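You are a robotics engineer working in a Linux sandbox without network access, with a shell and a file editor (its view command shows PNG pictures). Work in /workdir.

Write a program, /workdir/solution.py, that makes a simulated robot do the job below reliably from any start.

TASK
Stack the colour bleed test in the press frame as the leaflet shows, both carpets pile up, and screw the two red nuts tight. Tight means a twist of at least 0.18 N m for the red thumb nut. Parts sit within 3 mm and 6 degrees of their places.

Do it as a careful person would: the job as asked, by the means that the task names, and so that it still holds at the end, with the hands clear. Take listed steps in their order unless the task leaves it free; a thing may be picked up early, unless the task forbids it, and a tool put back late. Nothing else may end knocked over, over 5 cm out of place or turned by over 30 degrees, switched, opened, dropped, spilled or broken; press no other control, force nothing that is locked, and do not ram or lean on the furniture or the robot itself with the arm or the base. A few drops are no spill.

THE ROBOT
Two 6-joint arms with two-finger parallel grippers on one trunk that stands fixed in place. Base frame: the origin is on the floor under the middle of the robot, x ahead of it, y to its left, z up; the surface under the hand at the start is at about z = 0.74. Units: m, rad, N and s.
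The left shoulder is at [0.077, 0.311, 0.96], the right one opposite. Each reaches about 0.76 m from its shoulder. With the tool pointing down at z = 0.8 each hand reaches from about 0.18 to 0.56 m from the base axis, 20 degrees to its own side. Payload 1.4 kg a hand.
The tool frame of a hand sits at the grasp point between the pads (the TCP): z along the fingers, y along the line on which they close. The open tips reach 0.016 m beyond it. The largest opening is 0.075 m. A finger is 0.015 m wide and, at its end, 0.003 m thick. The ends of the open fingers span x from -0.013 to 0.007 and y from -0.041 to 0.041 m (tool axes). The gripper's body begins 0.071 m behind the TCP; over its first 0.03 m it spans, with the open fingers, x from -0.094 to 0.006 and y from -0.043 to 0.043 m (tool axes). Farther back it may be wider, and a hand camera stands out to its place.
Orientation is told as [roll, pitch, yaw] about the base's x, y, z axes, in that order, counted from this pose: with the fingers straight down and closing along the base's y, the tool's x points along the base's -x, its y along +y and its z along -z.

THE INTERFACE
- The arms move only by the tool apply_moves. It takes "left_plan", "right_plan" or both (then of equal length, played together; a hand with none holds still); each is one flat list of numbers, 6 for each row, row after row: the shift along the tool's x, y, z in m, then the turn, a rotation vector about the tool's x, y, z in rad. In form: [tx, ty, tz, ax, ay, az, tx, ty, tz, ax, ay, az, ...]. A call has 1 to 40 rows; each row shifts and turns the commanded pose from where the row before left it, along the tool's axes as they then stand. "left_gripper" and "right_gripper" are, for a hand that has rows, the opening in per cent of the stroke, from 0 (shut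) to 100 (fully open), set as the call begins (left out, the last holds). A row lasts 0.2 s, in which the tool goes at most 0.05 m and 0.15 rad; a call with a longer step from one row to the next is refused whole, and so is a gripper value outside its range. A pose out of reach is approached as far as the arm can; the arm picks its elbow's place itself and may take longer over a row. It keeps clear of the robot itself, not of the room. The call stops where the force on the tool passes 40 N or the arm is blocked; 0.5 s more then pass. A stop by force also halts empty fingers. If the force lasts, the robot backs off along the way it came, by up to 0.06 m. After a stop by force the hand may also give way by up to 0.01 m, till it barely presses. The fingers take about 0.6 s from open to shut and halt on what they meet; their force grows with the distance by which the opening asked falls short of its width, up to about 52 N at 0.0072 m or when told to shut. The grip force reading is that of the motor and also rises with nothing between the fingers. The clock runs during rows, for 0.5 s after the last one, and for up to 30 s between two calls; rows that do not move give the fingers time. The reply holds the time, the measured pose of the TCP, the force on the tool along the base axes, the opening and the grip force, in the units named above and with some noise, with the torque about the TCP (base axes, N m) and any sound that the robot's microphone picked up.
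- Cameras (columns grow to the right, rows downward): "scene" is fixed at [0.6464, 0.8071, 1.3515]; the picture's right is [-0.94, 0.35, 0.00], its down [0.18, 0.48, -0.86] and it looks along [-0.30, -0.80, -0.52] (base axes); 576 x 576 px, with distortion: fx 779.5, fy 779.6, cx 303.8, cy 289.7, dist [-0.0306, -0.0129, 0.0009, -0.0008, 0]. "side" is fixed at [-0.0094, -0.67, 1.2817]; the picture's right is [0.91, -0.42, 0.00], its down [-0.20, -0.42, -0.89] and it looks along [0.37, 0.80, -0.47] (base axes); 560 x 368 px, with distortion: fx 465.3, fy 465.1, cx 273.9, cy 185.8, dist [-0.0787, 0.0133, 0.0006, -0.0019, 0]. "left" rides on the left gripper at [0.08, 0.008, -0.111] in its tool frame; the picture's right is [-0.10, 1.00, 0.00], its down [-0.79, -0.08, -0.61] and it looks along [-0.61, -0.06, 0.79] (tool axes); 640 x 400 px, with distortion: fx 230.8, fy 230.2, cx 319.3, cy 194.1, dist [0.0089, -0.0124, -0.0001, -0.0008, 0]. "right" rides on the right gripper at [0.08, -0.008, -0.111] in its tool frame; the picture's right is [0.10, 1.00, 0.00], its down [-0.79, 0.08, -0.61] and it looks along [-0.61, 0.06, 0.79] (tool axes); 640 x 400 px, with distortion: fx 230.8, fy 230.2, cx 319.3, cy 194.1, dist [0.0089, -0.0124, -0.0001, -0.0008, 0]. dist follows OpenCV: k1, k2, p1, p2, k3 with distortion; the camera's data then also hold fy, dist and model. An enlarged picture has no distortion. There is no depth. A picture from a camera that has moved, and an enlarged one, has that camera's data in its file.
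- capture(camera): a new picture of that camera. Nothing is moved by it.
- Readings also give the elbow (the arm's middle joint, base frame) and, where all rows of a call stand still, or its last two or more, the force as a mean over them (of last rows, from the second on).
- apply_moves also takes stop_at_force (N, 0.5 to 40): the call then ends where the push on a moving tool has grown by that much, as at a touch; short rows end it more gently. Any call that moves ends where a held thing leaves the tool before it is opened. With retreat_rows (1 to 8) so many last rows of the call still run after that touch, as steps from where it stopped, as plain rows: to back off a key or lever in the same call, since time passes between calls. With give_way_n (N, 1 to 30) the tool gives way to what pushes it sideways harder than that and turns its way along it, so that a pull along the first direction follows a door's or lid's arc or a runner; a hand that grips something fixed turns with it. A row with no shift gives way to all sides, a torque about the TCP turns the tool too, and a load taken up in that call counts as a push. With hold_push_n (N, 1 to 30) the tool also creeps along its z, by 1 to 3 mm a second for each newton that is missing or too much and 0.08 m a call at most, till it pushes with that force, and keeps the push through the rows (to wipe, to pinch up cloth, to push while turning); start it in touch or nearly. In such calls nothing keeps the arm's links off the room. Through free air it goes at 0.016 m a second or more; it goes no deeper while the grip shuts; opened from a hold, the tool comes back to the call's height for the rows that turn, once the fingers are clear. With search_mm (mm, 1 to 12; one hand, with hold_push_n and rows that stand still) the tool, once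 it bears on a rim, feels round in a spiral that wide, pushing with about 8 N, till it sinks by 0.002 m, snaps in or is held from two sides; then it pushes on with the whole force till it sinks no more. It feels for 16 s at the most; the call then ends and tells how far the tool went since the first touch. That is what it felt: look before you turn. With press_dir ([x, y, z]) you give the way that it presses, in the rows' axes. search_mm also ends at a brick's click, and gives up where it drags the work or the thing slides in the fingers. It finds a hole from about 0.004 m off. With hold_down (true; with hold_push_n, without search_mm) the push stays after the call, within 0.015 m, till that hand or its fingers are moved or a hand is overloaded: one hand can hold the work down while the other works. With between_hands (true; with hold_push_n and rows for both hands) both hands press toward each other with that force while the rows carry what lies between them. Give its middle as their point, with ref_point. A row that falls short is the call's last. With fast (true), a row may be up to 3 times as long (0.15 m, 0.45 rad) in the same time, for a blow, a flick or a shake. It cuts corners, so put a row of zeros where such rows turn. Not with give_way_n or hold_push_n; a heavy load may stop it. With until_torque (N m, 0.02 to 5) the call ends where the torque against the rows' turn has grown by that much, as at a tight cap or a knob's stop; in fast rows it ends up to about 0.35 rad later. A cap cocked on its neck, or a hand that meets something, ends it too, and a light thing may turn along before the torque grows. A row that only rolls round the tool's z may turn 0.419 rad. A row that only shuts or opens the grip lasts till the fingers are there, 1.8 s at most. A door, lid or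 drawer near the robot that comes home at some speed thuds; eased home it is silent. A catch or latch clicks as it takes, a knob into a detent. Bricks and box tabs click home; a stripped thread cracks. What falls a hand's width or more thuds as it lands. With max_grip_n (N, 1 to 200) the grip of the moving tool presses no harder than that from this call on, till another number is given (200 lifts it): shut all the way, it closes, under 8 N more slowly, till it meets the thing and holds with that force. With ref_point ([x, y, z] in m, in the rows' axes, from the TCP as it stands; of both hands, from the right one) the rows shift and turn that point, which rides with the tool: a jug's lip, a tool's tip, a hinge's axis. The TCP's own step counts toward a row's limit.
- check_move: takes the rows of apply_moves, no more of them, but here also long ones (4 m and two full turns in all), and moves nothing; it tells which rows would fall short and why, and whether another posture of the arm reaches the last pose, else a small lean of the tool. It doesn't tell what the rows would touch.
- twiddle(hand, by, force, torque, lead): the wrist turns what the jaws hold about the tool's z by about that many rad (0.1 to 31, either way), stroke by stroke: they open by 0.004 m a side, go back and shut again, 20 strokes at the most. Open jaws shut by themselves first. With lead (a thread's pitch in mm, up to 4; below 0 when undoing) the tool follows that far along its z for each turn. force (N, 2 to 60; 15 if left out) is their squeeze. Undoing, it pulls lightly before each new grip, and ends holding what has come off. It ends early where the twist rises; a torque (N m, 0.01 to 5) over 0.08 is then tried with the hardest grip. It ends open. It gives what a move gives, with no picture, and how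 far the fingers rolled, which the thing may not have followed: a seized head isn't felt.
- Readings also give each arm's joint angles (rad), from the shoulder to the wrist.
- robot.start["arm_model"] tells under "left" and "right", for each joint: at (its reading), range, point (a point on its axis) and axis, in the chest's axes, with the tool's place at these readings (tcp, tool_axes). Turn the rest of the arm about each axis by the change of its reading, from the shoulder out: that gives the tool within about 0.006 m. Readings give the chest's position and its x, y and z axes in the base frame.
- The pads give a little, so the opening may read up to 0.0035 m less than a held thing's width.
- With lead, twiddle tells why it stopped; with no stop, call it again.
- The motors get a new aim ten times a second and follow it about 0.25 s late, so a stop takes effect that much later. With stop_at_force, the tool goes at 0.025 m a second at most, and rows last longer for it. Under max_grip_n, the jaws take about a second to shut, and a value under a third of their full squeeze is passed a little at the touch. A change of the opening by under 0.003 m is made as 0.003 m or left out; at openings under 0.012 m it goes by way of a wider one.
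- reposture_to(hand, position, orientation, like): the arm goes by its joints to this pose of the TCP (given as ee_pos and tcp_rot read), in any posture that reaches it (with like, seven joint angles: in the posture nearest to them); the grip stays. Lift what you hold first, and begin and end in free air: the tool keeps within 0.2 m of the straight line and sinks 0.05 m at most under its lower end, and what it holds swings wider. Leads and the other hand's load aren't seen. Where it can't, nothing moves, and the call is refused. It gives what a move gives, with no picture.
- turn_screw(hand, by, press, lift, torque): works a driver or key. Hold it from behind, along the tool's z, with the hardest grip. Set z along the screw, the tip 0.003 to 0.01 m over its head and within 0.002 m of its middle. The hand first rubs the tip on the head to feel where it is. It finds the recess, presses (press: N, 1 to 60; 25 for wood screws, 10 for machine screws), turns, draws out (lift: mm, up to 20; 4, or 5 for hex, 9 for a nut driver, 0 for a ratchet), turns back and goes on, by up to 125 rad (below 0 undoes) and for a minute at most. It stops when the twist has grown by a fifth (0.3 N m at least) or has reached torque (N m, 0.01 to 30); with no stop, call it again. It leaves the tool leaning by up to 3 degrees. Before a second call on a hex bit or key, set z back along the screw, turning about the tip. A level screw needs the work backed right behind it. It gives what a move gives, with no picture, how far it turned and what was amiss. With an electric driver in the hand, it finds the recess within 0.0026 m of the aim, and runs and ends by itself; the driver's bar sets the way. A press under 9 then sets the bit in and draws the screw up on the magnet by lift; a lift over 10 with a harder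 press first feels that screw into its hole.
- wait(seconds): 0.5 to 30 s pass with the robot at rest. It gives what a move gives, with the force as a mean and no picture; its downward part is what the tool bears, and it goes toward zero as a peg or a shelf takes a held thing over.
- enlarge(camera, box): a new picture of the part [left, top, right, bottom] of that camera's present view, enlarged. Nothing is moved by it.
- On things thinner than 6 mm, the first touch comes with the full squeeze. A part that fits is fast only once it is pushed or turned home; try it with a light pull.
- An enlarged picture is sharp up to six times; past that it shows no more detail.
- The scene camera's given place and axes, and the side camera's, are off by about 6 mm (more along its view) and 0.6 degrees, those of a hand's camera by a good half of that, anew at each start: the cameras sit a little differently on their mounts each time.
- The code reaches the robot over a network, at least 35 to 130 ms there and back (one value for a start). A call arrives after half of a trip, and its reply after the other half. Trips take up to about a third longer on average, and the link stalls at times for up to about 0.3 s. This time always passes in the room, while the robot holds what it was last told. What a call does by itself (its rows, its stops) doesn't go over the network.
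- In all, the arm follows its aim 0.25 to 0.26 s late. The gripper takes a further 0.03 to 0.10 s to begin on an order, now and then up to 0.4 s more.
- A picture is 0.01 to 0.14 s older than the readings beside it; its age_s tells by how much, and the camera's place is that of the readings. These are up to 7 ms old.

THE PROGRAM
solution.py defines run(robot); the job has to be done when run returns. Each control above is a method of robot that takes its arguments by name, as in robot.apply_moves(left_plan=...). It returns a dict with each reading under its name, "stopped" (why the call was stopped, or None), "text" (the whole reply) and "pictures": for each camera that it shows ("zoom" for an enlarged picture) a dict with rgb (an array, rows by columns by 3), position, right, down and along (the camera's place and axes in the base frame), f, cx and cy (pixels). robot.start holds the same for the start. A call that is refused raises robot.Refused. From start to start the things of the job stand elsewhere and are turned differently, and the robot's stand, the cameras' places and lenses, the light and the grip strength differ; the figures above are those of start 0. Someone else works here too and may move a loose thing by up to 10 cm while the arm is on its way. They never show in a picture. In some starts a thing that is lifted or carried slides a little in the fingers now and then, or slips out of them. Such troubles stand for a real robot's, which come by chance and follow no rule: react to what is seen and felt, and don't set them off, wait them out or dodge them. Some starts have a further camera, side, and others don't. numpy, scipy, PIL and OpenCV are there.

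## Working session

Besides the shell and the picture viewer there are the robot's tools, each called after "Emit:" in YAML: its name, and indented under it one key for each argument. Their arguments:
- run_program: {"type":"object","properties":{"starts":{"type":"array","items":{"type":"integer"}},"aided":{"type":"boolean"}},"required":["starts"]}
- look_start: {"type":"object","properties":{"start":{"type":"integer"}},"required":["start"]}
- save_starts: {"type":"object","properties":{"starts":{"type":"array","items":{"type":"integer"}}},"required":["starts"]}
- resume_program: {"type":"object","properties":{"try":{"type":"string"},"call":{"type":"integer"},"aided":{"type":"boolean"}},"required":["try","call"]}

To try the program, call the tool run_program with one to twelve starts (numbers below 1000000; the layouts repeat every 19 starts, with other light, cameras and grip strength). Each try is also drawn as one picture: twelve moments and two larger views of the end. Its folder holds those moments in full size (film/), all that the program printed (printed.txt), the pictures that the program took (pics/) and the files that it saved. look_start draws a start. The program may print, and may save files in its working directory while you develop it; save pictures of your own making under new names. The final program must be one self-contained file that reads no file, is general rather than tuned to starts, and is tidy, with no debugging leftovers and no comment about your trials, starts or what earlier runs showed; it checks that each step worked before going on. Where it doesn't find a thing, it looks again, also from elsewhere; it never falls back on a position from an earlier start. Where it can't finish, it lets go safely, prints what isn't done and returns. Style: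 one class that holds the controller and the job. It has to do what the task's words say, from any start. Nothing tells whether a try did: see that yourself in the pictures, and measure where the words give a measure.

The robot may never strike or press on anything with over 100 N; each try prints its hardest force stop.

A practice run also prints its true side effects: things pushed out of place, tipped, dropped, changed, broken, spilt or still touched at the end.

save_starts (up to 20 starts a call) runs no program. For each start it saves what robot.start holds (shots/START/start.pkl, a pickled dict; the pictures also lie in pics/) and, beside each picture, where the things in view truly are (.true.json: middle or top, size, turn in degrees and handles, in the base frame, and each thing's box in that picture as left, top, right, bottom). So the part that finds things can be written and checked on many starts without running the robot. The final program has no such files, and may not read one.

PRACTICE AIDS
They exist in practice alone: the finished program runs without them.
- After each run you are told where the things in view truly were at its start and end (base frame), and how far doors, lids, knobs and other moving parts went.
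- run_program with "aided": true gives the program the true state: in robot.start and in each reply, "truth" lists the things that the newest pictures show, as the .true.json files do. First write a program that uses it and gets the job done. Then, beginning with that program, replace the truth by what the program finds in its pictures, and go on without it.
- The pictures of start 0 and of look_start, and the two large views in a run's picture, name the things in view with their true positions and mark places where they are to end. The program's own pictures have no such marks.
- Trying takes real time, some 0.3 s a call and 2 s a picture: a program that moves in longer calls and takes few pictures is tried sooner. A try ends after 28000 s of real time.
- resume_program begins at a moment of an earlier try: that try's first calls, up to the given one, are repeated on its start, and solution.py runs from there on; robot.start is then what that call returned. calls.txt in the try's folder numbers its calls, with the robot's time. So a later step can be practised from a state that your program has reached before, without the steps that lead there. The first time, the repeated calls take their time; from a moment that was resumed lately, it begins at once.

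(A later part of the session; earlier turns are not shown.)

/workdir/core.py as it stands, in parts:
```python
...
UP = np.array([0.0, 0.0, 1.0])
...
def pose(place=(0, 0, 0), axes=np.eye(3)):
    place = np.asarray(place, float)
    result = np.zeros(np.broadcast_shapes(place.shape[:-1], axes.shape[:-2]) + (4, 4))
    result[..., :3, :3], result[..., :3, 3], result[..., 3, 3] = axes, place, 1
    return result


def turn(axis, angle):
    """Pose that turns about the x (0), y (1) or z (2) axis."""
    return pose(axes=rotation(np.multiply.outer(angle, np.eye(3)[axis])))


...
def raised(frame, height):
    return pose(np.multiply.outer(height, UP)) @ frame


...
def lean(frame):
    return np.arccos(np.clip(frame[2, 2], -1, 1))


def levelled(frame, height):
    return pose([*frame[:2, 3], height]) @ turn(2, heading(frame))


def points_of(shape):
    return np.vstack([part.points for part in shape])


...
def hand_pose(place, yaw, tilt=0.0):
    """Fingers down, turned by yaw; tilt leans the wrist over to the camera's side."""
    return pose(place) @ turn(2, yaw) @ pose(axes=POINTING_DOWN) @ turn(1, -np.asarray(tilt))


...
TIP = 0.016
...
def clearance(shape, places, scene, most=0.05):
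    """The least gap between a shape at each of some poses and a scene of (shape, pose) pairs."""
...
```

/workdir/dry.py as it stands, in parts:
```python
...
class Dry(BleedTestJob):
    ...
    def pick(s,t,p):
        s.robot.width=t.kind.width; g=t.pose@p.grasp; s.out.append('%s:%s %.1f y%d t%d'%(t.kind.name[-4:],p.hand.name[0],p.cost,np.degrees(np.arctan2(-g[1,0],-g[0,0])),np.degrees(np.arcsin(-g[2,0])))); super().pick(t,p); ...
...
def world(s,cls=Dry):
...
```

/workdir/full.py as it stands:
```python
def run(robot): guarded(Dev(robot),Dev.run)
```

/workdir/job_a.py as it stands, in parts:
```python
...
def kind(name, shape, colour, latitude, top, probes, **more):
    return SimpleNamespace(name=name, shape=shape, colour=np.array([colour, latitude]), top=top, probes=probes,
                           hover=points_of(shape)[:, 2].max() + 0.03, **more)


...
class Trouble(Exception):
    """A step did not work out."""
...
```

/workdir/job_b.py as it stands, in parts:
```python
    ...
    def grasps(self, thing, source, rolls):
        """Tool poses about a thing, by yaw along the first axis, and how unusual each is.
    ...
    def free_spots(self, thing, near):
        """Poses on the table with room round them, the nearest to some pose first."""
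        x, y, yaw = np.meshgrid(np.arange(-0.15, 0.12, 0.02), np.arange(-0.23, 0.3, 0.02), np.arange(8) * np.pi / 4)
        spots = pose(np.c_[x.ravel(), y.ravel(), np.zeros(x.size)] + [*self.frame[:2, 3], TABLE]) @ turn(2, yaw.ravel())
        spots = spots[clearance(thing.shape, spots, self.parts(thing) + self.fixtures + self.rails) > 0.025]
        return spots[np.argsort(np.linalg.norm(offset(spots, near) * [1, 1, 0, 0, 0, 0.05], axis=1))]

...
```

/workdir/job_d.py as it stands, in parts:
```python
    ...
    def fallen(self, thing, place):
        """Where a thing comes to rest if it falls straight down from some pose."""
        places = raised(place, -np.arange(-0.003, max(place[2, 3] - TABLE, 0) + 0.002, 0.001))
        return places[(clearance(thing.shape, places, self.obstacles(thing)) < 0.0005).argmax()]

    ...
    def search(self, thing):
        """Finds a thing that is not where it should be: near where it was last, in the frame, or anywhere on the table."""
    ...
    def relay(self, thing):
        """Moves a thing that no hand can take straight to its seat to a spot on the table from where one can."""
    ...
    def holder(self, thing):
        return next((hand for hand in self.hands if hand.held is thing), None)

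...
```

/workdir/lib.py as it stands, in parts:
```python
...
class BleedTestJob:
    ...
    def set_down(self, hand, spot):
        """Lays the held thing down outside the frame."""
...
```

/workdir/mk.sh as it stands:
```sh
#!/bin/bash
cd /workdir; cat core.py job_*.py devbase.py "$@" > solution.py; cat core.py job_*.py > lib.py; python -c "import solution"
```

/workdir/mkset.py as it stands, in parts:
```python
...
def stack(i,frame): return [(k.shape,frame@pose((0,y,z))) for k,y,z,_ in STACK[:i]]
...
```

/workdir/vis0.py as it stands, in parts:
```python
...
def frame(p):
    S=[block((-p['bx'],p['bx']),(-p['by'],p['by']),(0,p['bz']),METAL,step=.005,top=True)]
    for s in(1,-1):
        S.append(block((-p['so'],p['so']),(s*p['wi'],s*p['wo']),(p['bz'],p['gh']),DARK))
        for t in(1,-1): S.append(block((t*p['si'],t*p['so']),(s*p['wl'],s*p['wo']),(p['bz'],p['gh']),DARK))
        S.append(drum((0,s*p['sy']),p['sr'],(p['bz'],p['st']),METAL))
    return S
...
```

```bash
cd /workdir; cat job_b.py job_c.py
```

```text
    # ---------------------------------------------------------------------------------------- planning

    def obstacles(self, without=None):
        return self.parts(without) + self.fixtures + self.rails + [self.table]

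    def arm_of(self, hand):
        """A hand with its wrist and forearm, as obstacles for the other hand."""
        elbow, wrist, swivel = forward(hand.arm, hand.joints)[1][2:5]
        return [(hand_shape(hand.opening), self.tool(hand)), (ELBOW, pose(elbow))] + [
            (LINK, pose(place)) for place in ((elbow + wrist) / 2, wrist, swivel)]

    def room(self, hand, joints, shape, scene):
        """The least gap from a hand's shape and its wrist to a scene and to the trunk, for each of some postures."""
        read, points, _ = forward(hand.arm, joints)
        wrist = [distance(other, carry(inverse(place), points[:, 2:])) - WRIST_RADIUS for other, place in scene]
        trunk = clearance(shape, read, self.trunk, 0.07) - 0.016
        return np.min([clearance(shape, self.tool(hand, joints), scene), trunk, *wrist], 0)

    def strain(self, hand, tools, opening, thing, rise):
        """How awkward each tool pose, and rising from it, is for reach and for room; infinite where it cannot be done."""
        flat = tools.reshape(-1, 4, 4)
        joints = self.aim(hand, np.stack([flat, raised(flat, rise)]))
        able = within_reach(hand.arm, joints, 0.03).all(0)
        slack = np.minimum(joints - hand.arm.limits[:, 0], hand.arm.limits[:, 1] - joints).min(-1)
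        slack = np.minimum(slack, 1.5 * (joints[..., 2] - STRETCHED) ** 2).min(0)
        gaps = np.zeros(len(flat))
        if able.any():
            gaps[able] = self.room(hand, joints[0, able], hand_shape(opening, cut=0.011), self.obstacles(thing))
            gaps[able] = np.minimum(gaps[able], self.room(hand, joints[1, able], hand_shape(opening), []))
        cost = 0.06 / np.clip(slack, 0.01, 0.4) + 0.006 / np.clip(gaps, 0.001, 0.015)
        return np.where(able & (gaps > 0.002), cost, np.inf).reshape(tools.shape[:-2])

    def grasps(self, thing, source, rolls):
        """Tool poses about a thing, by yaw along the first axis, and how unusual each is.

        From a rest the finger tips reach below the thing, so that it cannot slide out of them.
        """
        part = thing.kind
        on_rest = clearance(thing.shape, raised(source, -0.004)[None], self.rails) < 0
        yaws, tilts, shifts, rolls = np.meshgrid(part.grip_yaws, np.radians(np.arange(-40, 46, 5)), part.grip_shifts,
                                                 np.radians(rolls if on_rest else [0]), indexing='ij')
        feet = (-0.0025 if on_rest else part.grip_foot) + np.maximum(0.006 * np.sin(tilts), -0.004 * np.sin(tilts))
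        tips = pose(np.stack([shifts, 0 * shifts, feet], -1)) @ turn(0, rolls) @ hand_pose((0, 0, 0), 0.0, tilts)
        return turn(2, yaws) @ tips @ pose((-0.001, 0, -TIP)), (tilts - 0.3) ** 2 + (shifts / 0.03) ** 2 + (rolls / 0.2) ** 2

    def plan(self, thing, source, target, entry, rolls=(0,)):
        """The easiest hand and grasp that take a thing from one pose to another, or None.

        A symmetric thing may arrive in several ways; `spin` tells which.
        """
        part, plans = thing.kind, []
        grasps, habit = self.grasps(thing, source, rolls)
        for hand in self.hands:
            taking = habit + self.strain(hand, source @ grasps, min(part.width + 0.02, OPENING), thing, part.hover)
            if np.isinf(taking).all():
                continue
            leaving = self.strain(hand, raised(target @ grasps, 0.003), part.width + 0.014, thing, entry + 0.022)
            for k in range(part.symmetry):
                spin = turn(2, 2 * np.pi * k / part.symmetry)
                cost = taking + np.roll(leaving, -k * len(grasps) // part.symmetry, 0) + 0.15 * abs(offset(target @ spin, source)[5])
                best = np.unravel_index(cost.argmin(), cost.shape)
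                plans.append(SimpleNamespace(cost=cost[best], hand=hand, grasp=grasps[best], spin=spin))
        return min((plan for plan in plans if np.isfinite(plan.cost)), key=lambda plan: plan.cost, default=None)

    def free_spots(self, thing, near):
        """Poses on the table with room round them, the nearest to some pose first."""
        x, y, yaw = np.meshgrid(np.arange(-0.15, 0.12, 0.02), np.arange(-0.23, 0.3, 0.02), np.arange(8) * np.pi / 4)
        spots = pose(np.c_[x.ravel(), y.ravel(), np.zeros(x.size)] + [*self.frame[:2, 3], TABLE]) @ turn(2, yaw.ravel())
        spots = spots[clearance(thing.shape, spots, self.parts(thing) + self.fixtures + self.rails) > 0.025]
        return spots[np.argsort(np.linalg.norm(offset(spots, near) * [1, 1, 0, 0, 0, 0.05], axis=1))]

    def route(self, hand, goal):
        """Joint readings that lead to a pose by two waypoints, with the hand and what it holds kept clear.

        Plain arches are tried first, the lowest first; then the waypoints are moved about at random.
        """
        ends, random = np.array([self.tool(hand), goal]), np.random.default_rng(0)
        scene = self.obstacles(hand.held) + self.arm_of(self.other(hand))
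        limits, best = hand.arm.limits + [0.02, -0.02], SimpleNamespace(lack=np.inf)
        limits[2, 0], last = STRETCHED, self.reach(hand, goal)
        for trial in range(70):
            if trial < 8:
                shifts = np.outer(np.maximum(0, ends[:, 2, 3].min() + 0.025 * trial - ends[:, 2, 3]), UP)
            else:
                shifts = random.normal(best.shifts, 0.02) if trial % 2 else random.normal(0.07 * UP, 0.04, (2, 3))
            knots = np.clip([hand.joints, *self.aim(hand, pose(shifts) @ ends), last], *limits.T)
            joints = np.vstack([knots[:1], paced(hand.arm, knots, 0.015)])
            tools, gaps = self.tool(hand, joints), self.room(hand, joints, hand_shape(hand.opening), scene)
            if hand.held:
                gaps = np.minimum(gaps, clearance(hand.held.shape, tools @ hand.grip, scene + self.trunk))
            away = np.linalg.norm(tools[:, None, :2, 3] - ends[:, :2, 3], axis=2)
            wanted = np.minimum(0.02 if hand.held else 0.03, (gaps[[0, -1]] - 0.004 + 0.2 * away).min(1))
            lacks = np.maximum(0, wanted - gaps) / (np.maximum(gaps, 0) + 0.005)
            if lacks.sum() < best.lack:
                best = SimpleNamespace(lack=lacks.sum(), worst=lacks.max(), shifts=shifts, knots=knots)
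            if best.lack < 0.002 * trial ** 1.5 + 0.01:
                break
        if best.worst > 2:
            raise Trouble(f'the {hand.name} hand has no clear way')
        return best.knots[1:]

    def move(self, hand, goal, **options):
        self.follow(hand, self.route(hand, goal), **options)
        if np.linalg.norm(offset(self.tool(hand), goal)[:3]) > 0.025:
            raise Trouble(f'the {hand.name} hand was stopped on its way')

    def park(self, hand):
        if not hand.parked:
            self.move(hand, hand_pose((0.24, 0.40 * hand.side, 0.98), 0.3 * hand.side))
            hand.parked = True

    def travel(self, hand, goal, **options):
        """Goes to a pose in free air, with the other hand out of the way."""
        self.park(self.other(hand))
        self.move(hand, goal, **options)

    def post_witness(self, hand, thing, place):
        """Brings the other hand's camera to where it best shows how far a thing is from this hand's camera."""
        witness, scene = self.other(hand), self.obstacles() + self.arm_of(hand)
        bearing, span, aside, tilt = (a.ravel() for a in np.meshgrid(
            np.radians(np.arange(60, 181, 20)) * witness.side, (0.23, 0.28, 0.33, 0.38), (-0.7, 0, 0.7), np.radians([0, 20, 40])))
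        eyes = np.c_[place[:2, 3] + span[:, None] * np.c_[np.cos(bearing), np.sin(bearing)], place[2, 3] + 0.09 + 0.3 * span]
        tools = hand_pose(eyes, bearing + np.pi + aside, tilt) @ pose(-witness.mount[:3, 3])
        joints = self.aim(witness, tools)
        able = within_reach(witness.arm, joints) & (self.room(witness, joints, hand_shape(OPENING), scene) > 0.04)
        sight, merits = (place - self.tool(hand) @ hand.mount)[:3, 3], []
        view = prepared(self.robot.start['pictures'][witness.name], None, None)
        for tool in tools[able]:
            view.camera, view.blinds = tool @ witness.mount, self.blinds() + [(hand_shape(OPENING, 0.01), tool)]
            _, slopes, weights = outlines([view], thing.shape, place, self.parts(thing))
            merits.append(weights @ (slopes[:, :3] @ sight) ** 2 * outlines([view], FRAME.shape, self.frame, [])[2].sum())
        for best in np.argsort(merits)[:-4:-1]:
            with suppress(Trouble):
                return self.move(witness, tools[able][best], opening=OPENING)
        self.park(witness)

    # --------------------------------------------------------------------------------------- measuring

    def locate(self, hand, thing, shift, turned):
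        """Looks for a lying thing near its noted place, and notes its pose."""
        view = self.close_up(hand, thing.shape, thing.pose, 2 * shift)
        tip = turned if lean(thing.pose) > 0.1 else 0.001
        doubts = (spread([wide * shift, wide * shift, 0.002], [tip, tip, turned]) for wide in (1, 3))
        found = best_of((fit([view], thing.shape, thing.pose, self.parts(thing), doubt) for doubt in doubts), 0.75)
        if found.score < 0.5:
            raise Trouble(f'the {thing.kind.name} is not where it was')
        thing.pose = found.pose

    def sight_frame(self, hand):
        """A close view of the frame and of what is held over it, and the frame's fit to that view."""
        shown = [(FRAME.shape, self.frame)] + [(h.held.shape, self.place_of(h.held)) for h in self.hands if h.held]
        view = self.snap(hand, np.vstack([carry(place, box_around(points_of(shape), 0.004)) for shape, place in shown]))
        doubts = (spread([shift] * 3, [3 * shift] * 3) for shift in (0.002, 0.005))
        return view, best_of((fit([view], FRAME.shape, self.frame_guess, self.parts(FRAME), doubt) for doubt in doubts), 0.78)

    def frame_views(self, hand):
        """Views from a hand and from its witness, tied together by the frame so that the arms' errors drop out."""
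        view, found = self.sight_frame(hand)
        self.frame_lost = found.score < 0.55
        if self.frame_lost:
            raise Trouble('the press frame is not seen in its place')
        self.frame, views = found.pose, [view]
        if not self.other(hand).parked:
            view, found = self.sight_frame(self.other(hand))
            view.camera = self.frame @ inverse(found.pose) @ view.camera
            views += [view] * int(found.score > 0.55)
        return views

    def watch(self, hand):
        """Measures the frame, and how the held thing sits in the fingers: as before, unless it has clearly slid or swung."""
        views, thing = self.frame_views(hand), hand.held
        axes = turn(2, heading(self.tool(hand)))[:3, :3]
        kept, slid = (fit(views, thing.shape, self.place_of(thing), self.parts(thing), spread(shifts, turns, axes))
                      for shifts, turns in (([0.0007] * 3, [0.003, 0.003, 0.008]), ([0.003, 0.001, 0.004], [0.02, 0.08, 0.04])))
        found = slid if slid.score > kept.score + 0.04 else kept
        if found.score < 0.55:
            raise Trouble(f'the {thing.kind.name} is not seen in the fingers')
        hand.grip = inverse(self.tool(hand)) @ found.pose

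    def misfit(self, thing, place):
        """How far a thing at some pose is from its seat: aside and by its lean, both at the ends, and upward."""
        error, length = inverse(self.frame @ thing.target) @ place, points_of(thing.shape)[:, 1].max()
        ends = np.outer([1, -1], [0, length, 0])
        return SimpleNamespace(aside=np.linalg.norm((carry(error, ends) - ends)[:, :2], axis=1).max(),
                               lean=lean(error) * length, height=error[2, 3])

    def crooked(self, thing):
        """The poses of a thing that has one end on its seat and the other caught on the guides or on a stud."""
        length = 2 * points_of(thing.shape)[:, 1].max()
        return [self.frame @ raised(thing.target, thing.entry / 2) @ turn(0, way * np.arcsin(thing.entry / length))
                for way in (1, -1) if thing.kind.symmetry == 2]

    def inspect(self, hand, thing):
        """Measures where a thing lies in the frame, and notes it as seated if it is."""
        views, seat = self.frame_views(hand), self.frame @ thing.target
        for guesses in ([seat], [seat, raised(seat, thing.entry)] + self.crooked(thing)):
            found = best_of(fit(views, thing.shape, guess, self.parts(thing), spread([0.0015] * 3, [0.02] * 3)) for guess in guesses)
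            misfit = self.misfit(thing, found.pose)
            if found.score > 0.55 and misfit.aside < 0.0035 and -0.004 < misfit.height < 0.0035 - misfit.lean:
                thing.seat = thing.target
                return
        thing.pose = found.pose if found.score > 0.55 else thing.pose
        raise Trouble(f'the {thing.kind.name} does not lie right')

    # ---------------------------------------------------------------------------------------- handling

    def pick(self, thing, plan):
        hand, part = plan.hand, thing.kind
        self.travel(hand, raised(thing.pose @ plan.grasp, part.hover), opening=part.width + 0.02)
        self.locate(hand, thing, 0.005, 0.06)
        self.descend(hand, raised(thing.pose @ plan.grasp, part.hover - 0.02))
        self.locate(hand, thing, 0.002, 0.02)
        goal = thing.pose @ plan.grasp
        for height in (0.01, 0.004, 0):
            self.descend(hand, raised(goal, height))
        self.squeeze(hand, 0, max_grip_n=part.grip_force)
        if not -0.008 < hand.opening - part.width < 0.003:
            raise Trouble(f'the fingers did not close on the {part.name}')
        if part is FELT_PAD:
            thing.shape = felt_shape(hand.opening + 0.0003)
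        thing.pose = thing.pose @ inverse(plan.spin)
        hand.held, hand.payload, hand.grip = thing, part.mass, inverse(self.tool(hand)) @ thing.pose
        hand.grip[1, 3] = 0
        self.follow(hand, self.reach(hand, raised(goal, 0.03)), 0.01)

    def overhang(self, hand):
        """How far the finger tips reach below the held thing."""
        return max(0.0, -carry(inverse(hand.grip), finger_tips(hand.opening))[:, 2].min())

    def over(self, hand, height):
        """The tool's pose that has the held thing some height over its seat in the frame."""
        return self.frame @ raised(hand.held.target, height) @ inverse(hand.grip)

    def held_misfit(self, hand):
        return self.misfit(hand.held, self.place_of(hand.held))

    def gets_below(self, hand, height, radii, sink=0.0):
        """Whether the held thing is below some height over its seat, or gets there by wiggles of these sizes."""
        for radius in radii:
            if self.held_misfit(hand).height > height:
                self.wiggle(hand, radius, sink)
        return self.held_misfit(hand).height <= height

    def line_up(self, hand):
        """Feeds the held thing by sight into the guides, or onto the studs or the peg, and lifts it again if it catches.

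        Before each look the joints take a run-up the way they turn going down, so that friction and backlash stay the same.
        """
        thing = hand.held
        self.watch(hand)
        command = self.command_for(hand, self.over(hand, thing.entry + 0.008))
        lift = self.reach(hand, self.over(hand, thing.entry + 0.014)) - self.reach(hand, self.over(hand, thing.entry + 0.002))
        for attempt in range(ATTEMPTS):
            self.lead(hand, [command + lift, command + lift + np.sign(lift) * RUN_UP, command], 0.005)
            self.watch(hand)
            misfit, hand.goal = self.held_misfit(hand), self.tool(hand)
            command += (0.7 if attempt else 1) * (self.command_for(hand, self.over(hand, thing.entry + 0.003)) - command)
            if misfit.aside < 0.0009 + 0.0002 * attempt:
                depth = max(thing.entry - 0.006, self.overhang(hand) - 0.0015)
                self.descend(hand, raised(hand.goal, depth - misfit.height), 0, 0.003)
                if self.gets_below(hand, max(thing.entry - 0.0025, self.overhang(hand) + 0.0035), [0.003]):
                    return
        raise Trouble(f'the {thing.kind.name} does not go into its place')

    def lower(self, hand):
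        """Glides down with the held thing, wiggling where it jams, and checks that it has gone into its place."""
        thing, low = hand.held, self.overhang(hand)
        first = max(self.held_misfit(hand).height, low)
        for height in np.linspace(first, low - 0.0015, 2 + int((first - low) / 0.007))[1:]:
            self.descend(hand, self.over(hand, height), 0.4, 0.004)
            if not self.gets_below(hand, max(height, low) + 0.004, [0.002, 0.003, 0.004], 0.003):
                raise Trouble(f'the {thing.kind.name} does not go down into its place')
        self.watch(hand)
        misfit = self.held_misfit(hand)
        if misfit.aside > 0.004 or misfit.height + misfit.lean > max(self.overhang(hand) + 0.005, thing.entry / 2):
            raise Trouble(f'the {thing.kind.name} has caught on its way down')

    def lift_clear(self, hand, opening=None):
        """Takes the push off, opens the fingers if told to, and draws them straight up."""
        self.follow(hand, hand.joints, 0.005)
        if opening:
            self.squeeze(hand, opening)
        self.follow(hand, self.reach(hand, raised(self.tool(hand), 0.05)), 0.012)

    def insert(self, hand):
        thing = hand.held
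        self.travel(hand, self.over(hand, thing.entry + 0.025), speed=0.02)
        self.post_witness(hand, thing, self.frame @ raised(thing.target, thing.entry))
        try:
            self.line_up(hand)
            self.lower(hand)
        except Trouble:
            if hand.held:
                raise
        if hand.held:
            self.forget_held(hand)
        self.lift_clear(hand, thing.kind.width + 0.014)
        self.inspect(hand, thing)

    def set_down(self, hand, spot):
        """Lays the held thing down outside the frame."""
        low = self.overhang(hand)
        self.travel(hand, raised(spot, low + 0.025) @ inverse(hand.grip), speed=0.02)
        for height in (0.012, 0.004, 0, -0.002):
            self.descend(hand, raised(spot, low + height) @ inverse(hand.grip))
        thing = self.forget_held(hand)
        thing.pose = levelled(thing.pose, spot[2, 3])
        self.lift_clear(hand, thing.kind.width + 0.014)

    def put_aside(self, hand):
        """Lays the held thing on a free spot nearby, or else back where it came from."""
        thing = hand.held
        spots = self.free_spots(thing, self.place_of(thing))[:600]
        tools = raised(spots, self.overhang(hand) + 0.003) @ inverse(hand.grip)
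        cost = self.strain(hand, tools, thing.kind.width + 0.014, thing, 0.04) + np.arange(len(spots)) / 300
        self.set_down(hand, spots[cost.argmin()] if np.isfinite(cost).any() else thing.pose)
```

```bash
cd /workdir; cat job_d.py; cat t57.py; cat sm.sh lg.sh
```

```text
    # --------------------------------------------------------------------------------------- searching

    def look_around(self, hand, place):
        """Yields views of a place's surroundings from high above it."""
        bearing = np.degrees(np.arctan2(*(place - hand.arm.points[0])[1::-1])) * hand.side
        for yaw, tilt in ((0, -10), (75, 10), (-75, 10)):
            if self.station(hand, [*place[:2], TABLE], bearing + yaw, tilt, (0.16, 0, 0.19)):
                yield self.overview(hand)

    def views_from(self, place):
        """Yields views, first round a place and then all over the table."""
        hands = sorted(self.hands, key=lambda hand: -hand.side * place[1])
        yield from self.look_around(hands[0], place)
        for hand in hands:
            yield from self.tour(hand)

    def fallen(self, thing, place):
        """Where a thing comes to rest if it falls straight down from some pose."""
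        places = raised(place, -np.arange(-0.003, max(place[2, 3] - TABLE, 0) + 0.002, 0.001))
        return places[(clearance(thing.shape, places, self.obstacles(thing)) < 0.0005).argmax()]

    def tumbled(self, thing, places):
        """Yields poses at some places of a thing that has tipped over or leans on something."""
        middle = pose(-points_of(thing.shape).mean(0) * UP)
        for place, tip, way in product(places, *thing.kind.tumbles):
            yield self.fallen(thing, raised(place, 0.06) @ turn(2, way) @ turn(1, tip) @ turn(2, -way) @ middle)

    def search(self, thing):
        """Finds a thing that is not where it should be: near where it was last, in the frame, or anywhere on the table."""
        last = [] if thing.pose is None else [self.fallen(thing, levelled(thing.pose, thing.pose[2, 3])), thing.pose]
        views = []
        for view in self.views_from((last + [self.frame])[0][:3, 3]):
            views.append(view)
            if len(views) < 2:
                continue
            flat, best = self.likely_places(thing, views, thing.kind.feet), 0.6
            for tip, places in ((0.001, flat), (0.08, flat + last + self.crooked(thing)), (0.12, self.tumbled(thing, flat[:2]))):
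                doubt = spread([0.004, 0.004, 0.001 + tip / 30], [tip, tip, max(tip, 0.05)])
                fits = (fit(views[-2:], thing.shape, place, self.parts(thing), doubt) for place in places)
                if tip < 0.1 or best < 0.76:
                    found = best_of(found for found in fits if found.count > 50 and shows(views, thing.kind, found.pose))
                    if found.score > best + min(tip, 0.08):
                        best, thing.pose, thing.lost = found.score, found.pose, False
            if not thing.lost:
                return
        raise Trouble(f'the {thing.kind.name} is nowhere to be seen')

    # -------------------------------------------------------------------------------------------- nuts

    def stud_foot(self, nut):
        return pose(carry(self.frame, np.array([[0, nut.target[1, 3], BAR_TOP]]))[0])

    def plan_strokes(self, nut):
        """The hand, and its poses about the stud's foot on the bar, that give the longest clockwise stroke."""
        yaws, tilts = np.meshgrid(np.radians(np.arange(180, -180, -5)), np.radians(np.arange(-10, 46, 5)))
        grasps = hand_pose((0, 0, 0), yaws, tilts) @ pose((0.005, 0, 0.012 - TIP))
        grasps = raised(grasps, 0.009 - carry(grasps, finger_tips(NUT.width))[..., 2].min(-1))
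        tools, plans = (self.stud_foot(nut) @ grasps).reshape(-1, 4, 4), []
        scene = [item for item in self.parts() if item[0] is LOAD.shape] + self.fixtures
        for hand in self.hands:
            joints = self.aim(hand, np.stack([tools, raised(tools, 0.03)]))
            gaps = np.min([self.room(hand, joints[0], hand_shape(NUT.width + wider), scene) for wider in (0, 0.016)], 0)
            able = (within_reach(hand.arm, joints, 0.08).all(0) & (gaps > 0.006)).reshape(yaws.shape)
            for row, allowed, room in zip(grasps, able, gaps.reshape(yaws.shape)):
                for first in np.flatnonzero(allowed):
                    span = (first + np.arange(np.argmin(np.r_[np.roll(allowed, -first)[:37], False]))) % len(row)
                    plans.append(SimpleNamespace(hand=hand, grasps=row[span], merit=len(span) * min(room[span].min(), 0.012) ** 0.3))
        best = max(plans, key=lambda plan: plan.merit, default=None)
        if best is None or len(best.grasps) < 8:
            raise Trouble('no hand can turn the thumb nut')
        return best

    def screw(self, nut, turns):
        """Turns a nut stroke by stroke, till it has made so many turns in all or is tight. Tells whether it is tight."""
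        plan = self.plan_strokes(nut)
        hand, wide = plan.hand, NUT.width + 0.016
        self.travel(hand, raised(self.stud_foot(nut) @ plan.grasps[0], 0.04), opening=wide)
        self.frame_views(hand)
        tools, bias = self.stud_foot(nut) @ plan.grasps, np.zeros(3)
        pace = offset(tools[0], tools[1])[5] / (2 * np.pi)
        for height in (0.025, 0.012, 0.004, 0):
            self.descend(hand, raised(tools[0], height))
        while True:
            self.squeeze(hand, 0, max_grip_n=40)
            if abs(hand.opening - NUT.width) > 0.005:
                raise Trouble('the fingers did not close on the thumb nut')
            path = self.reach(hand, pose(bias) @ tools)[:2 + int(max(turns - nut.turns, 0) / pace)]
            self.follow(hand, path[1:], until_torque=TIGHT)
            tight = 'torque' in (self.reading['stopped'] or '')
            reached = abs(path[:, 5] - hand.joints[5]).argmin()
            nut.turns += reached * pace
            if tight or nut.turns >= turns or reached == 0:
                self.lift_clear(hand, wide)
                return tight and self.is_down(hand, nut)
            self.squeeze(hand, wide)
            self.follow(hand, path[reached::-1])
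            bias += 0.6 * offset(tools[0], self.tool(hand))[:3]

    def is_down(self, hand, nut):
        """Whether the picture shows a nut down on the bar."""
        views = self.frame_views(hand)
        guess = self.frame @ raised(nut.target, (BAR_TOP - THREAD_TOP) / 2)
        found = fit(views, nut.shape, guess, self.parts(nut), spread([0.0004, 0.0004, 0.004], [0.001] * 3))
        return found.score > 0.5 and found.pose[2, 3] < guess[2, 3]

    def tighten(self):
        """Runs both nuts down evenly, so that the bar stays level, and tightens them in turn till neither gives."""
        nuts, firm = self.things[-2:], 0
        for visit in range(2 * ATTEMPTS):
            nut = nuts[visit % 2]
            before = nut.turns
            try:
                tight = self.screw(nut, FREE_TURNS + 0.3 * visit if visit < 2 else max(nut.turns, FREE_TURNS) + 1)
                firm = (firm if nut.turns - before < 0.15 else 0) + 1 if tight else 0
            except Trouble as trouble:
                firm = 0
                self.regroup(trouble)
            if firm == 2:
                return
        raise Trouble('the thumb nuts are not both tight')

    # ----------------------------------------------------------------------------------------- the job

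    def relay(self, thing):
        """Moves a thing that no hand can take straight to its seat to a spot on the table from where one can."""
        target = self.frame @ thing.target
        for spot in self.free_spots(thing, thing.pose)[:1500:25]:
            plan = self.plan(thing, spot, target, thing.entry) and self.plan(thing, thing.pose, spot, 0.0, (0, 7, -7, 13, -13))
            if plan:
                self.pick(thing, plan)
                return self.set_down(plan.hand, spot)

    def fetch(self, thing):
        """Takes a thing in a hand that can seat it."""
        if thing.lost:
            self.search(thing)
        for _ in range(2):
            plan = self.plan(thing, thing.pose, self.frame @ thing.target, thing.entry)
            if plan:
                self.pick(thing, plan)
                return plan.hand
            self.relay(thing)
        raise Trouble(f'no hand can bring the {thing.kind.name} to its place')

    def holder(self, thing):
        return next((hand for hand in self.hands if hand.held is thing), None)

    def regroup(self, trouble):
        """After a mishap, draws low hands straight up, and looks for the frame if that was missed."""
        print(f'Mishap: {trouble}.')
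        for hand in self.hands:
            self.note(hand, self.robot.wait(seconds=0.5))
            if self.tool(hand)[2, 3] < TABLE + 0.13:
                with suppress(Trouble):
                    self.lift_clear(hand, None if hand.held else hand.opening + 0.014)
        if self.frame_lost:
            found = self.find_frame(next(hand for hand in self.hands if not hand.held))
            self.frame = self.frame_guess = levelled(found, TABLE)
            self.frame_lost = False

    def install(self, thing):
        """Brings a part to its seat. After a mishap it is tried again, with a fresh grasp every second time."""
        misses = 0
        for _ in range(ATTEMPTS):
            try:
                if misses > 1:
                    self.put_aside(self.holder(thing))
                    misses = 0
                return self.insert(self.holder(thing) or self.fetch(thing))
            except Trouble as trouble:
                self.regroup(trouble)
                thing.lost = not self.holder(thing)
                misses = 0 if thing.lost else misses + 1
        raise Trouble(f'the {thing.kind.name} is not in its place')

    def withdraw(self):
        """Lays down what is still held and takes both hands away."""
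        for hand in 2 * self.hands:
            try:
                if hand.held:
                    self.put_aside(hand)
                self.park(hand)
            except Trouble as trouble:
                self.frame_lost = False
                self.regroup(trouble)

    def run(self):
        try:
            self.survey()
            for thing in self.things:
                self.install(thing)
            self.tighten()
            print('The test is stacked and both thumb nuts are tight.')
        except Trouble as trouble:
            missing = [thing.kind.name for thing in self.things if thing.seat is None]
            print(f'Not done: {trouble}. Left to do: {", ".join(missing + ["tightening the nuts"])}.')
        self.withdraw()
from dry import *
rng=np.random.default_rng(int(sys.argv[1]))
for s in map(int,sys.argv[2:]):
    j=world(s); out=[]
    for i,t in enumerate(j.things):
        if i in(6,7) and t.pose is not None:
            home=t.pose
            for k in range(4):
                way=rng.uniform(0,6.28); tip=np.pi/2 if i==6 or k<2 else 1.0
                p=j.fallen(t,raised(pose([*rng.normal(0,.012,2),0])@home,.06)@turn(2,way)@turn(1,tip)@pose(-points_of(t.shape).mean(0)*UP)); t.pose=p; t0=time.time()
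                pl=j.plan(t,p,j.frame@t.target,t.entry); r='D%.0f'%pl.cost if pl else None
                if not pl:
                    r='X'
                    for m,spot in enumerate(j.free_spots(t,p)[:1500:25]):
                        pl=j.plan(t,p,spot,0.0)
                        if pl and j.plan(t,spot,j.frame@t.target,t.entry): r='R%d'%m; break
                        if m>12: break
                out.append('%s%d:%s'%(t.kind.name[-4],np.degrees(tip),r))
            t.pose=home
        t.seat=t.target
    print(s,' '.join(out),flush=True)
#!/bin/bash
# sm.sh 030 -> per start summary
for r in /workdir/runs/$1_start*; do echo "== ${r##*/} $(grep ^real $r/out.txt) $(tail -1 $r/printed.txt 2>/dev/null | cut -c1-100)"; awk '/^PART/{if(p!="")printf "%s:%d/%d/%d ",p,l,t,w; p=$2;l=-1;t=0;w=0} /SEEN line_up/{l++} /step line_up/{t++} /WIGGLE/{w++} /REGROUP|DROP|FOUND/{m=m "\n    P" p " " $0} /Traceback/{m=m "\n  TRACEBACK"} END{print m}' $r/out.txt | sed 's/  */ /g'; done
#!/bin/bash
# lg.sh run part  -> compact log of one part
awk -v p="$2" '/^PART/{on=($2==p)} on' /workdir/runs/$1/out.txt | sed -e 's/ lag \[[^]]*\]//' -e 's/  */ /g' -e 's/\[ /[/g' -e 's/press frame/frame/' | cut -c1-${3:-150}
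```

```bash
cd /workdir; cp job_b.py old/job_b35.py; cp job_c.py old/job_c35.py; cp job_d.py old/job_d35.py; cp job_a.py old/job_a35.py; grep -h "DROP" runs/035_*/out.txt | grep load; for s in 2071 2075 2076 2082; do echo $s; ls runs/035_start$s/*.pkl | xargs -n1 basename | tr '\n' ' '; echo; done; cat dry.py
```

```text
  DROP 562 press load 2/37 [ 0.015 -0.001  0.039]
  DROP 569 press load 3/37 [-0.     0.003  0.046]
  DROP 561 press load 6/39 [-0.007  0.     0.085]
  DROP 577 press load 0/35 [-0.001  0.005  0.025]
  DROP 548 press load 8/23 [-0.015 -0.007  0.09 ]
  DROP 561 press load 2/31 [-0.012 -0.006  0.044]
  DROP 569 press load 1/21 [-0.007  0.006  0.029]
  DROP 526 press load 6/32 [-0.002  0.003  0.079]
2071
log.pkl p0.pkl p1.pkl p2.pkl p3.pkl p4.pkl p5.pkl s122.pkl s199.pkl s264.pkl s340.pkl s419.pkl s485.pkl s588.pkl s623.pkl s660.pkl s698.pkl s739.pkl s766.pkl s796.pkl survey.pkl views.pkl 
2075
log.pkl p0.pkl p1.pkl p2.pkl p3.pkl p4.pkl p5.pkl s131.pkl s211.pkl s290.pkl s363.pkl s442.pkl s510.pkl s584.pkl s605.pkl s626.pkl s647.pkl s668.pkl s688.pkl s709.pkl survey.pkl views.pkl 
2076
log.pkl p0.pkl p1.pkl p2.pkl p3.pkl p4.pkl p5.pkl s125.pkl s203.pkl s280.pkl s350.pkl s430.pkl s499.pkl s594.pkl s637.pkl s675.pkl s713.pkl s751.pkl s790.pkl s830.pkl survey.pkl views.pkl 
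2082
log.pkl p0.pkl p1.pkl p2.pkl p3.pkl p4.pkl p5.pkl s125.pkl s202.pkl s278.pkl s347.pkl s421.pkl s491.pkl s563.pkl s581.pkl s599.pkl s617.pkl s631.pkl s653.pkl s668.pkl survey.pkl views.pkl 
from dv import *
import truth
K=dict(red=RED_CARPET,blue=BLUE_CARPET,felt=FELT_PAD,amber=AMBER_PLATE,bar=BAR,load=LOAD,nut=NUT)
class Mock:
    class Refused(Exception): pass
    def __init__(s,st): s.start=st; s.r={k:v for k,v in st.items() if k!='pictures'}; s.r.update(stopped=None,text=''); s.rows=0; s.calls=0; s.width=0; s.job=None; s.worst=[]
    def wait(s,seconds): return dict(s.r)
    def apply_moves(s,**k):
        s.calls+=1
        for h in s.job.hands:
            n=h.name
            if n+'_plan' in k:
                P=rpose(s.r,n); rows=np.reshape(k[n+'_plan'],(-1,6)); s.rows+=len(rows); assert len(rows)<=40
                assert np.linalg.norm(rows[:,:3],axis=1).max()<=.05 and np.linalg.norm(rows[:,3:],axis=1).max()<=.15,rows
                Ps=[]
                for r in rows: P=P@pose(r[:3],rotation(r[3:])); Ps.append(P)
                J=joints_for(h.arm,np.array(Ps))
                if not within_reach(h.arm,J,0.0).all(): print('   REACH',n,s.job.tag,sys._getframe(3).f_code.co_name,J[~within_reach(h.arm,J,0.)][0],end='')
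                s.r[n+'_ee_pos']=P[:3,3]; s.r[n+'_tcp_rot']=Rotation.from_matrix(P[:3,:3]@POINTING_DOWN).as_euler('xyz')
                if n+'_gripper' in k: s.r[n+'_gripper_width']=max(k[n+'_gripper']*.00075,s.width if k[n+'_gripper']==0 else 0)
        return dict(s.r)
class Dry(BleedTestJob):
    tag=''
    def locate(s,*a): pass
    def watch(s,*a): pass
    def frame_views(s,*a): pass
    def inspect(s,h,t): t.seat=t.target
    def pick(s,t,p):
        s.robot.width=t.kind.width; g=t.pose@p.grasp; s.out.append('%s:%s %.1f y%d t%d'%(t.kind.name[-4:],p.hand.name[0],p.cost,np.degrees(np.arctan2(-g[1,0],-g[0,0])),np.degrees(np.arcsin(-g[2,0])))); super().pick(t,p); p.hand.payload=0
    def route(s,h,goal):
        t=time.time(); k=super().route(h,goal); J=paced(h.arm,np.vstack([h.joints,k]),.01); scene=s.obstacles(h.held)+s.arm_of(s.other(h)); T=s.tool(h,J)
        g=s.room(h,J,hand_shape(h.opening),scene)
        if h.held: g=np.minimum(g,clearance(h.held.shape,T@h.grip,scene+s.trunk))
        away=np.linalg.norm(T[:,None,:2,3]-T[[0,-1],:2,3],axis=2).min(1)
        m=g[away>.03].min() if (away>.03).any() else .05
        if m<.01 or time.time()-t>3: s.out.append('[gap %.0f %.1fs %s]'%(m*1e3,time.time()-t,sys._getframe(3).f_code.co_name))
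        return k
    def post_witness(s,h,t,p):
        super().post_witness(h,t,p); w=s.other(h); e=(s.tool(w)@w.mount-p)[:3,3]; o=(s.tool(h)@h.mount-p)[:3,3]
        s.out[-1]+=' W-' if w.parked else ' W%d/%d'%(np.degrees(np.arccos(e@o/np.linalg.norm(e)/np.linalg.norm(o))),np.linalg.norm(e)*100)
def world(s,cls=Dry):
    st=pickle.load(open(f'shots/{s}/start.pkl','rb')); r=Mock(st); j=cls(r); r.job=j; j.out=[]
    c=[c for n,c in truth.truth(s) if n=='press frame'][0]; j.frame=pose([c[0],c[1],TABLE]); T=true_things(s,j.frame)
    j.fixtures=[(LEAFLET.shape,p) for n,p in T if n=='leaflet']+[(NEXT_STATION,j.frame)]
    for t in j.things:
        for i,(n,p) in enumerate(T):
            if K.get(n) is t.kind: t.pose=p; t.lost=False; T.pop(i); break
        if t.pose is not None and t.kind.feet[0]: j.rails.append((RAILS,raised(t.pose,-REST_TOP)))
    left,right=j.things[-2:]
    if not right.lost and left.pose[1,3]<right.pose[1,3]: left.pose,right.pose=right.pose,left.pose
    return j
if __name__=='__main__':
  for s in map(int,sys.argv[1:]):
    j=world(s); t0=time.time()
    for i,t in enumerate(j.things):
        j.tag=i
        if t.pose is None: j.out.append('?'); t.seat=t.target; continue
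        try: j.insert(j.fetch(t))
        except Trouble as e: j.out.append('TROUBLE '+str(e)); t.seat=t.target; [setattr(h,'held',None) for h in j.hands]
    for n in j.things[-2:]:
        p=j.plan_strokes(n); j.out.append('S%s%d'%(p.hand.name[0],len(p.grasps)))
    print(s,' | '.join(j.out),'cpu',round(time.time()-t0),'rows',j.robot.rows,flush=True)
```

```bash
cd /workdir; python - <<'E'
import re
b=open('job_b.py').read()
old=b[b.index('    def grasps('):b.index('    def plan(')]
new='''    def grasps(self, thing, source, rolls):
        """Tool poses about a thing, by yaw along the first axis, and how unusual each is.

        From a rest the finger tips reach below the thing, so that it cannot slide out of them.
        A thing that has toppled is taken round its middle, from its side.
        """
        part, lying = thing.kind, toppled(source)
        on_rest = clearance(thing.shape, raised(source, -0.004)[None], self.rails) < 0
        yaws, tilts, shifts, rolls = np.meshgrid(part.grip_yaws, np.radians(np.arange(-40 - 45 * lying, 46 + 40 * lying, 5)),
                                                 part.grip_shifts, np.radians(rolls if on_rest else [0]), indexing='ij')
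        feet = (-0.0025 if on_rest else part.grip_foot) + np.maximum(0.006 * np.sin(tilts), -0.004 * np.sin(tilts))
        feet, depth = (np.full_like(feet, 0.6 * part.top), part.width / 4) if lying else (feet, 0)
        tips = pose(np.stack([shifts, 0 * shifts, feet], -1)) @ turn(0, rolls) @ hand_pose((0, 0, 0), 0.0, tilts)
        habit = (tilts - 0.3) ** 2 * (not lying) + (shifts / 0.03) ** 2 + (rolls / 0.2) ** 2
        return turn(2, yaws) @ tips @ pose((-0.001, 0, depth - TIP)), habit

'''
open('job_b.py','w').write(b.replace(old,new))
c=open('core.py').read()
c=c.replace('''def levelled(frame, height):''','''def toppled(frame):
    return lean(frame) > 0.7


def levelled(frame, height):''')
open('core.py','w').write(c)
d=open('job_d.py').read()
old=d[d.index('    def relay('):d.index('    def holder(')]
new='''    def relay(self, thing):
        """Moves a thing that no hand can take straight to its seat to a spot on the table from where one can.

        One that has toppled is put down nearly upright, and rocks onto its foot as the fingers open.
        """
        target = self.frame @ thing.target
        for spot in self.free_spots(thing, thing.pose)[:1500:25]:
            rest = self.fallen(thing, raised(spot, 0.02) @ turn(1, 0.35)) if toppled(thing.pose) else spot
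            plan = self.plan(thing, thing.pose, rest, 0.0, (0, 7, -7, 13, -13))
            if plan and self.plan(thing, spot, target, thing.entry):
                self.pick(thing, plan)
                return self.set_down(plan.hand, rest)

    def fetch(self, thing):
        """Takes a thing in a hand that can seat it."""
        if thing.lost:
            self.search(thing)
        for _ in range(2):
            plan = not toppled(thing.pose) and self.plan(thing, thing.pose, self.frame @ thing.target, thing.entry)
            if plan:
                self.pick(thing, plan)
                return plan.hand
            self.relay(thing)
        raise Trouble(f'no hand can bring the {thing.kind.name} to its place')

'''
open('job_d.py','w').write(d.replace(old,new))
E
cat > t58.py <<'E'
from dry import *
rng=np.random.default_rng(int(sys.argv[1]))
for s in map(int,sys.argv[2:]):
    j=world(s); out=[]
    for i,t in enumerate(j.things):
        if i in(6,7) and t.pose is not None:
            home=t.pose
            for k in range(4):
                way=rng.uniform(0,6.28); tip=np.pi/2 if i==6 or k<2 else 1.0
                p=j.fallen(t,raised(pose([*rng.normal(0,.012,2),0])@home,.06)@turn(2,way)@turn(1,tip)@pose(-points_of(t.shape).mean(0)*UP)); t.pose=p; t0=time.time()
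                r='X'
                for m,spot in enumerate(j.free_spots(t,p)[:1500:25]):
                    rest=j.fallen(t,raised(spot,.02)@turn(1,.35))
                    pl=j.plan(t,p,rest,0.0)
                    if pl and j.plan(t,spot,j.frame@t.target,t.entry):
                        g=p@pl.grasp; h=rest@pl.grasp
                        r='R%d c%.1f %d/%d roll%d'%(m,pl.cost,np.degrees(np.arcsin(-g[2,0])),np.degrees(np.arcsin(-h[2,0])),np.degrees(np.arcsin(g[2,1]))); break
                    if m>12: break
                out.append('%s%d:%s %.0fs|'%(t.kind.name[-4],np.degrees(tip),r,time.time()-t0))
            t.pose=home
        t.seat=t.target
    print(s,' '.join(out),flush=True)
E
./mk.sh full.py; export OMP_NUM_THREADS=1; (timeout 500 python t58.py 1 0 1 2 3 4 > a.txt 2>&1 &) ; timeout 500 python t58.py 2 5 6 7 8 9; cat a.txt
```

```text
5 l90:R0 c1.4 -34/34 roll0 12s| l90:R0 c1.4 50/-19 roll0 11s| l90:R0 c1.3 -34/34 roll0 13s| l90:R0 c1.1 30/-39 roll0 15s|  90:X 52s|  90:R0 c3.4 -33/35 roll14 12s|  57:X 73s|  57:R0 c1.3 7/-29 roll0 14s|
6 l90:R1 c1.5 50/-19 roll0 19s| l90:R0 c3.2 -24/45 roll-15 12s| l90:R0 c1.7 33/-35 roll-15 16s| l90:R0 c3.0 55/-14 roll0 14s|  90:R7 c8.0 -17/51 roll29 32s|  90:R0 c2.0 -19/50 roll14 11s|  57:R0 c1.2 -22/14 roll0 10s|  57:R0 c1.1 12/-24 roll0 12s|
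7 l90:R0 c1.1 39/-29 roll0 12s| l90:R0 c1.2 -28/40 roll-15 12s| l90:R0 c1.3 -14/55 roll-15 12s| l90:R0 c1.2 34/-34 roll0 12s|  90:R0 c1.3 44/-24 roll0 11s|  90:R0 c1.8 -19/50 roll-15 11s|  57:R0 c1.2 7/-29 roll0 11s|  57:R0 c1.2 32/-4 roll0 11s|
0 l90:R0 c2.9 21/-46 roll-29 14s| l90:R0 c1.3 43/-25 roll15 11s| l90:R0 c3.4 25/-41 roll29 11s| l90:R0 c3.2 38/-30 roll15 14s|  90:R1 c2.3 43/-25 roll15 19s|  90:R1 c1.9 -39/29 roll0 16s|  57:R0 c2.6 7/-27 roll24 17s|  57:R0 c1.4 6/-30 roll-12 14s|
1 l90:R0 c3.3 -12/56 roll-30 11s| l90:R0 c1.1 34/-34 roll0 12s| l90:R0 c1.2 -19/50 roll-15 12s| l90:R0 c1.2 -19/50 roll14 11s|  90:R0 c1.2 34/-34 roll0 12s|  90:R0 c1.2 44/-24 roll0 11s|  57:R0 c1.1 -7/29 roll0 11s|  57:R0 c1.1 27/-9 roll0 14s|
2 l90:R5 c2.0 43/-25 roll15 24s| l90:R1 c4.1 47/-20 roll15 14s| l90:X 35s| l90:R3 c4.2 47/-20 roll-15 20s|  90:R0 c1.4 -24/45 roll-15 12s|  90:X 45s|  57:R0 c1.1 -12/24 roll0 10s|  57:R0 c1.1 27/-9 roll0 12s|
```

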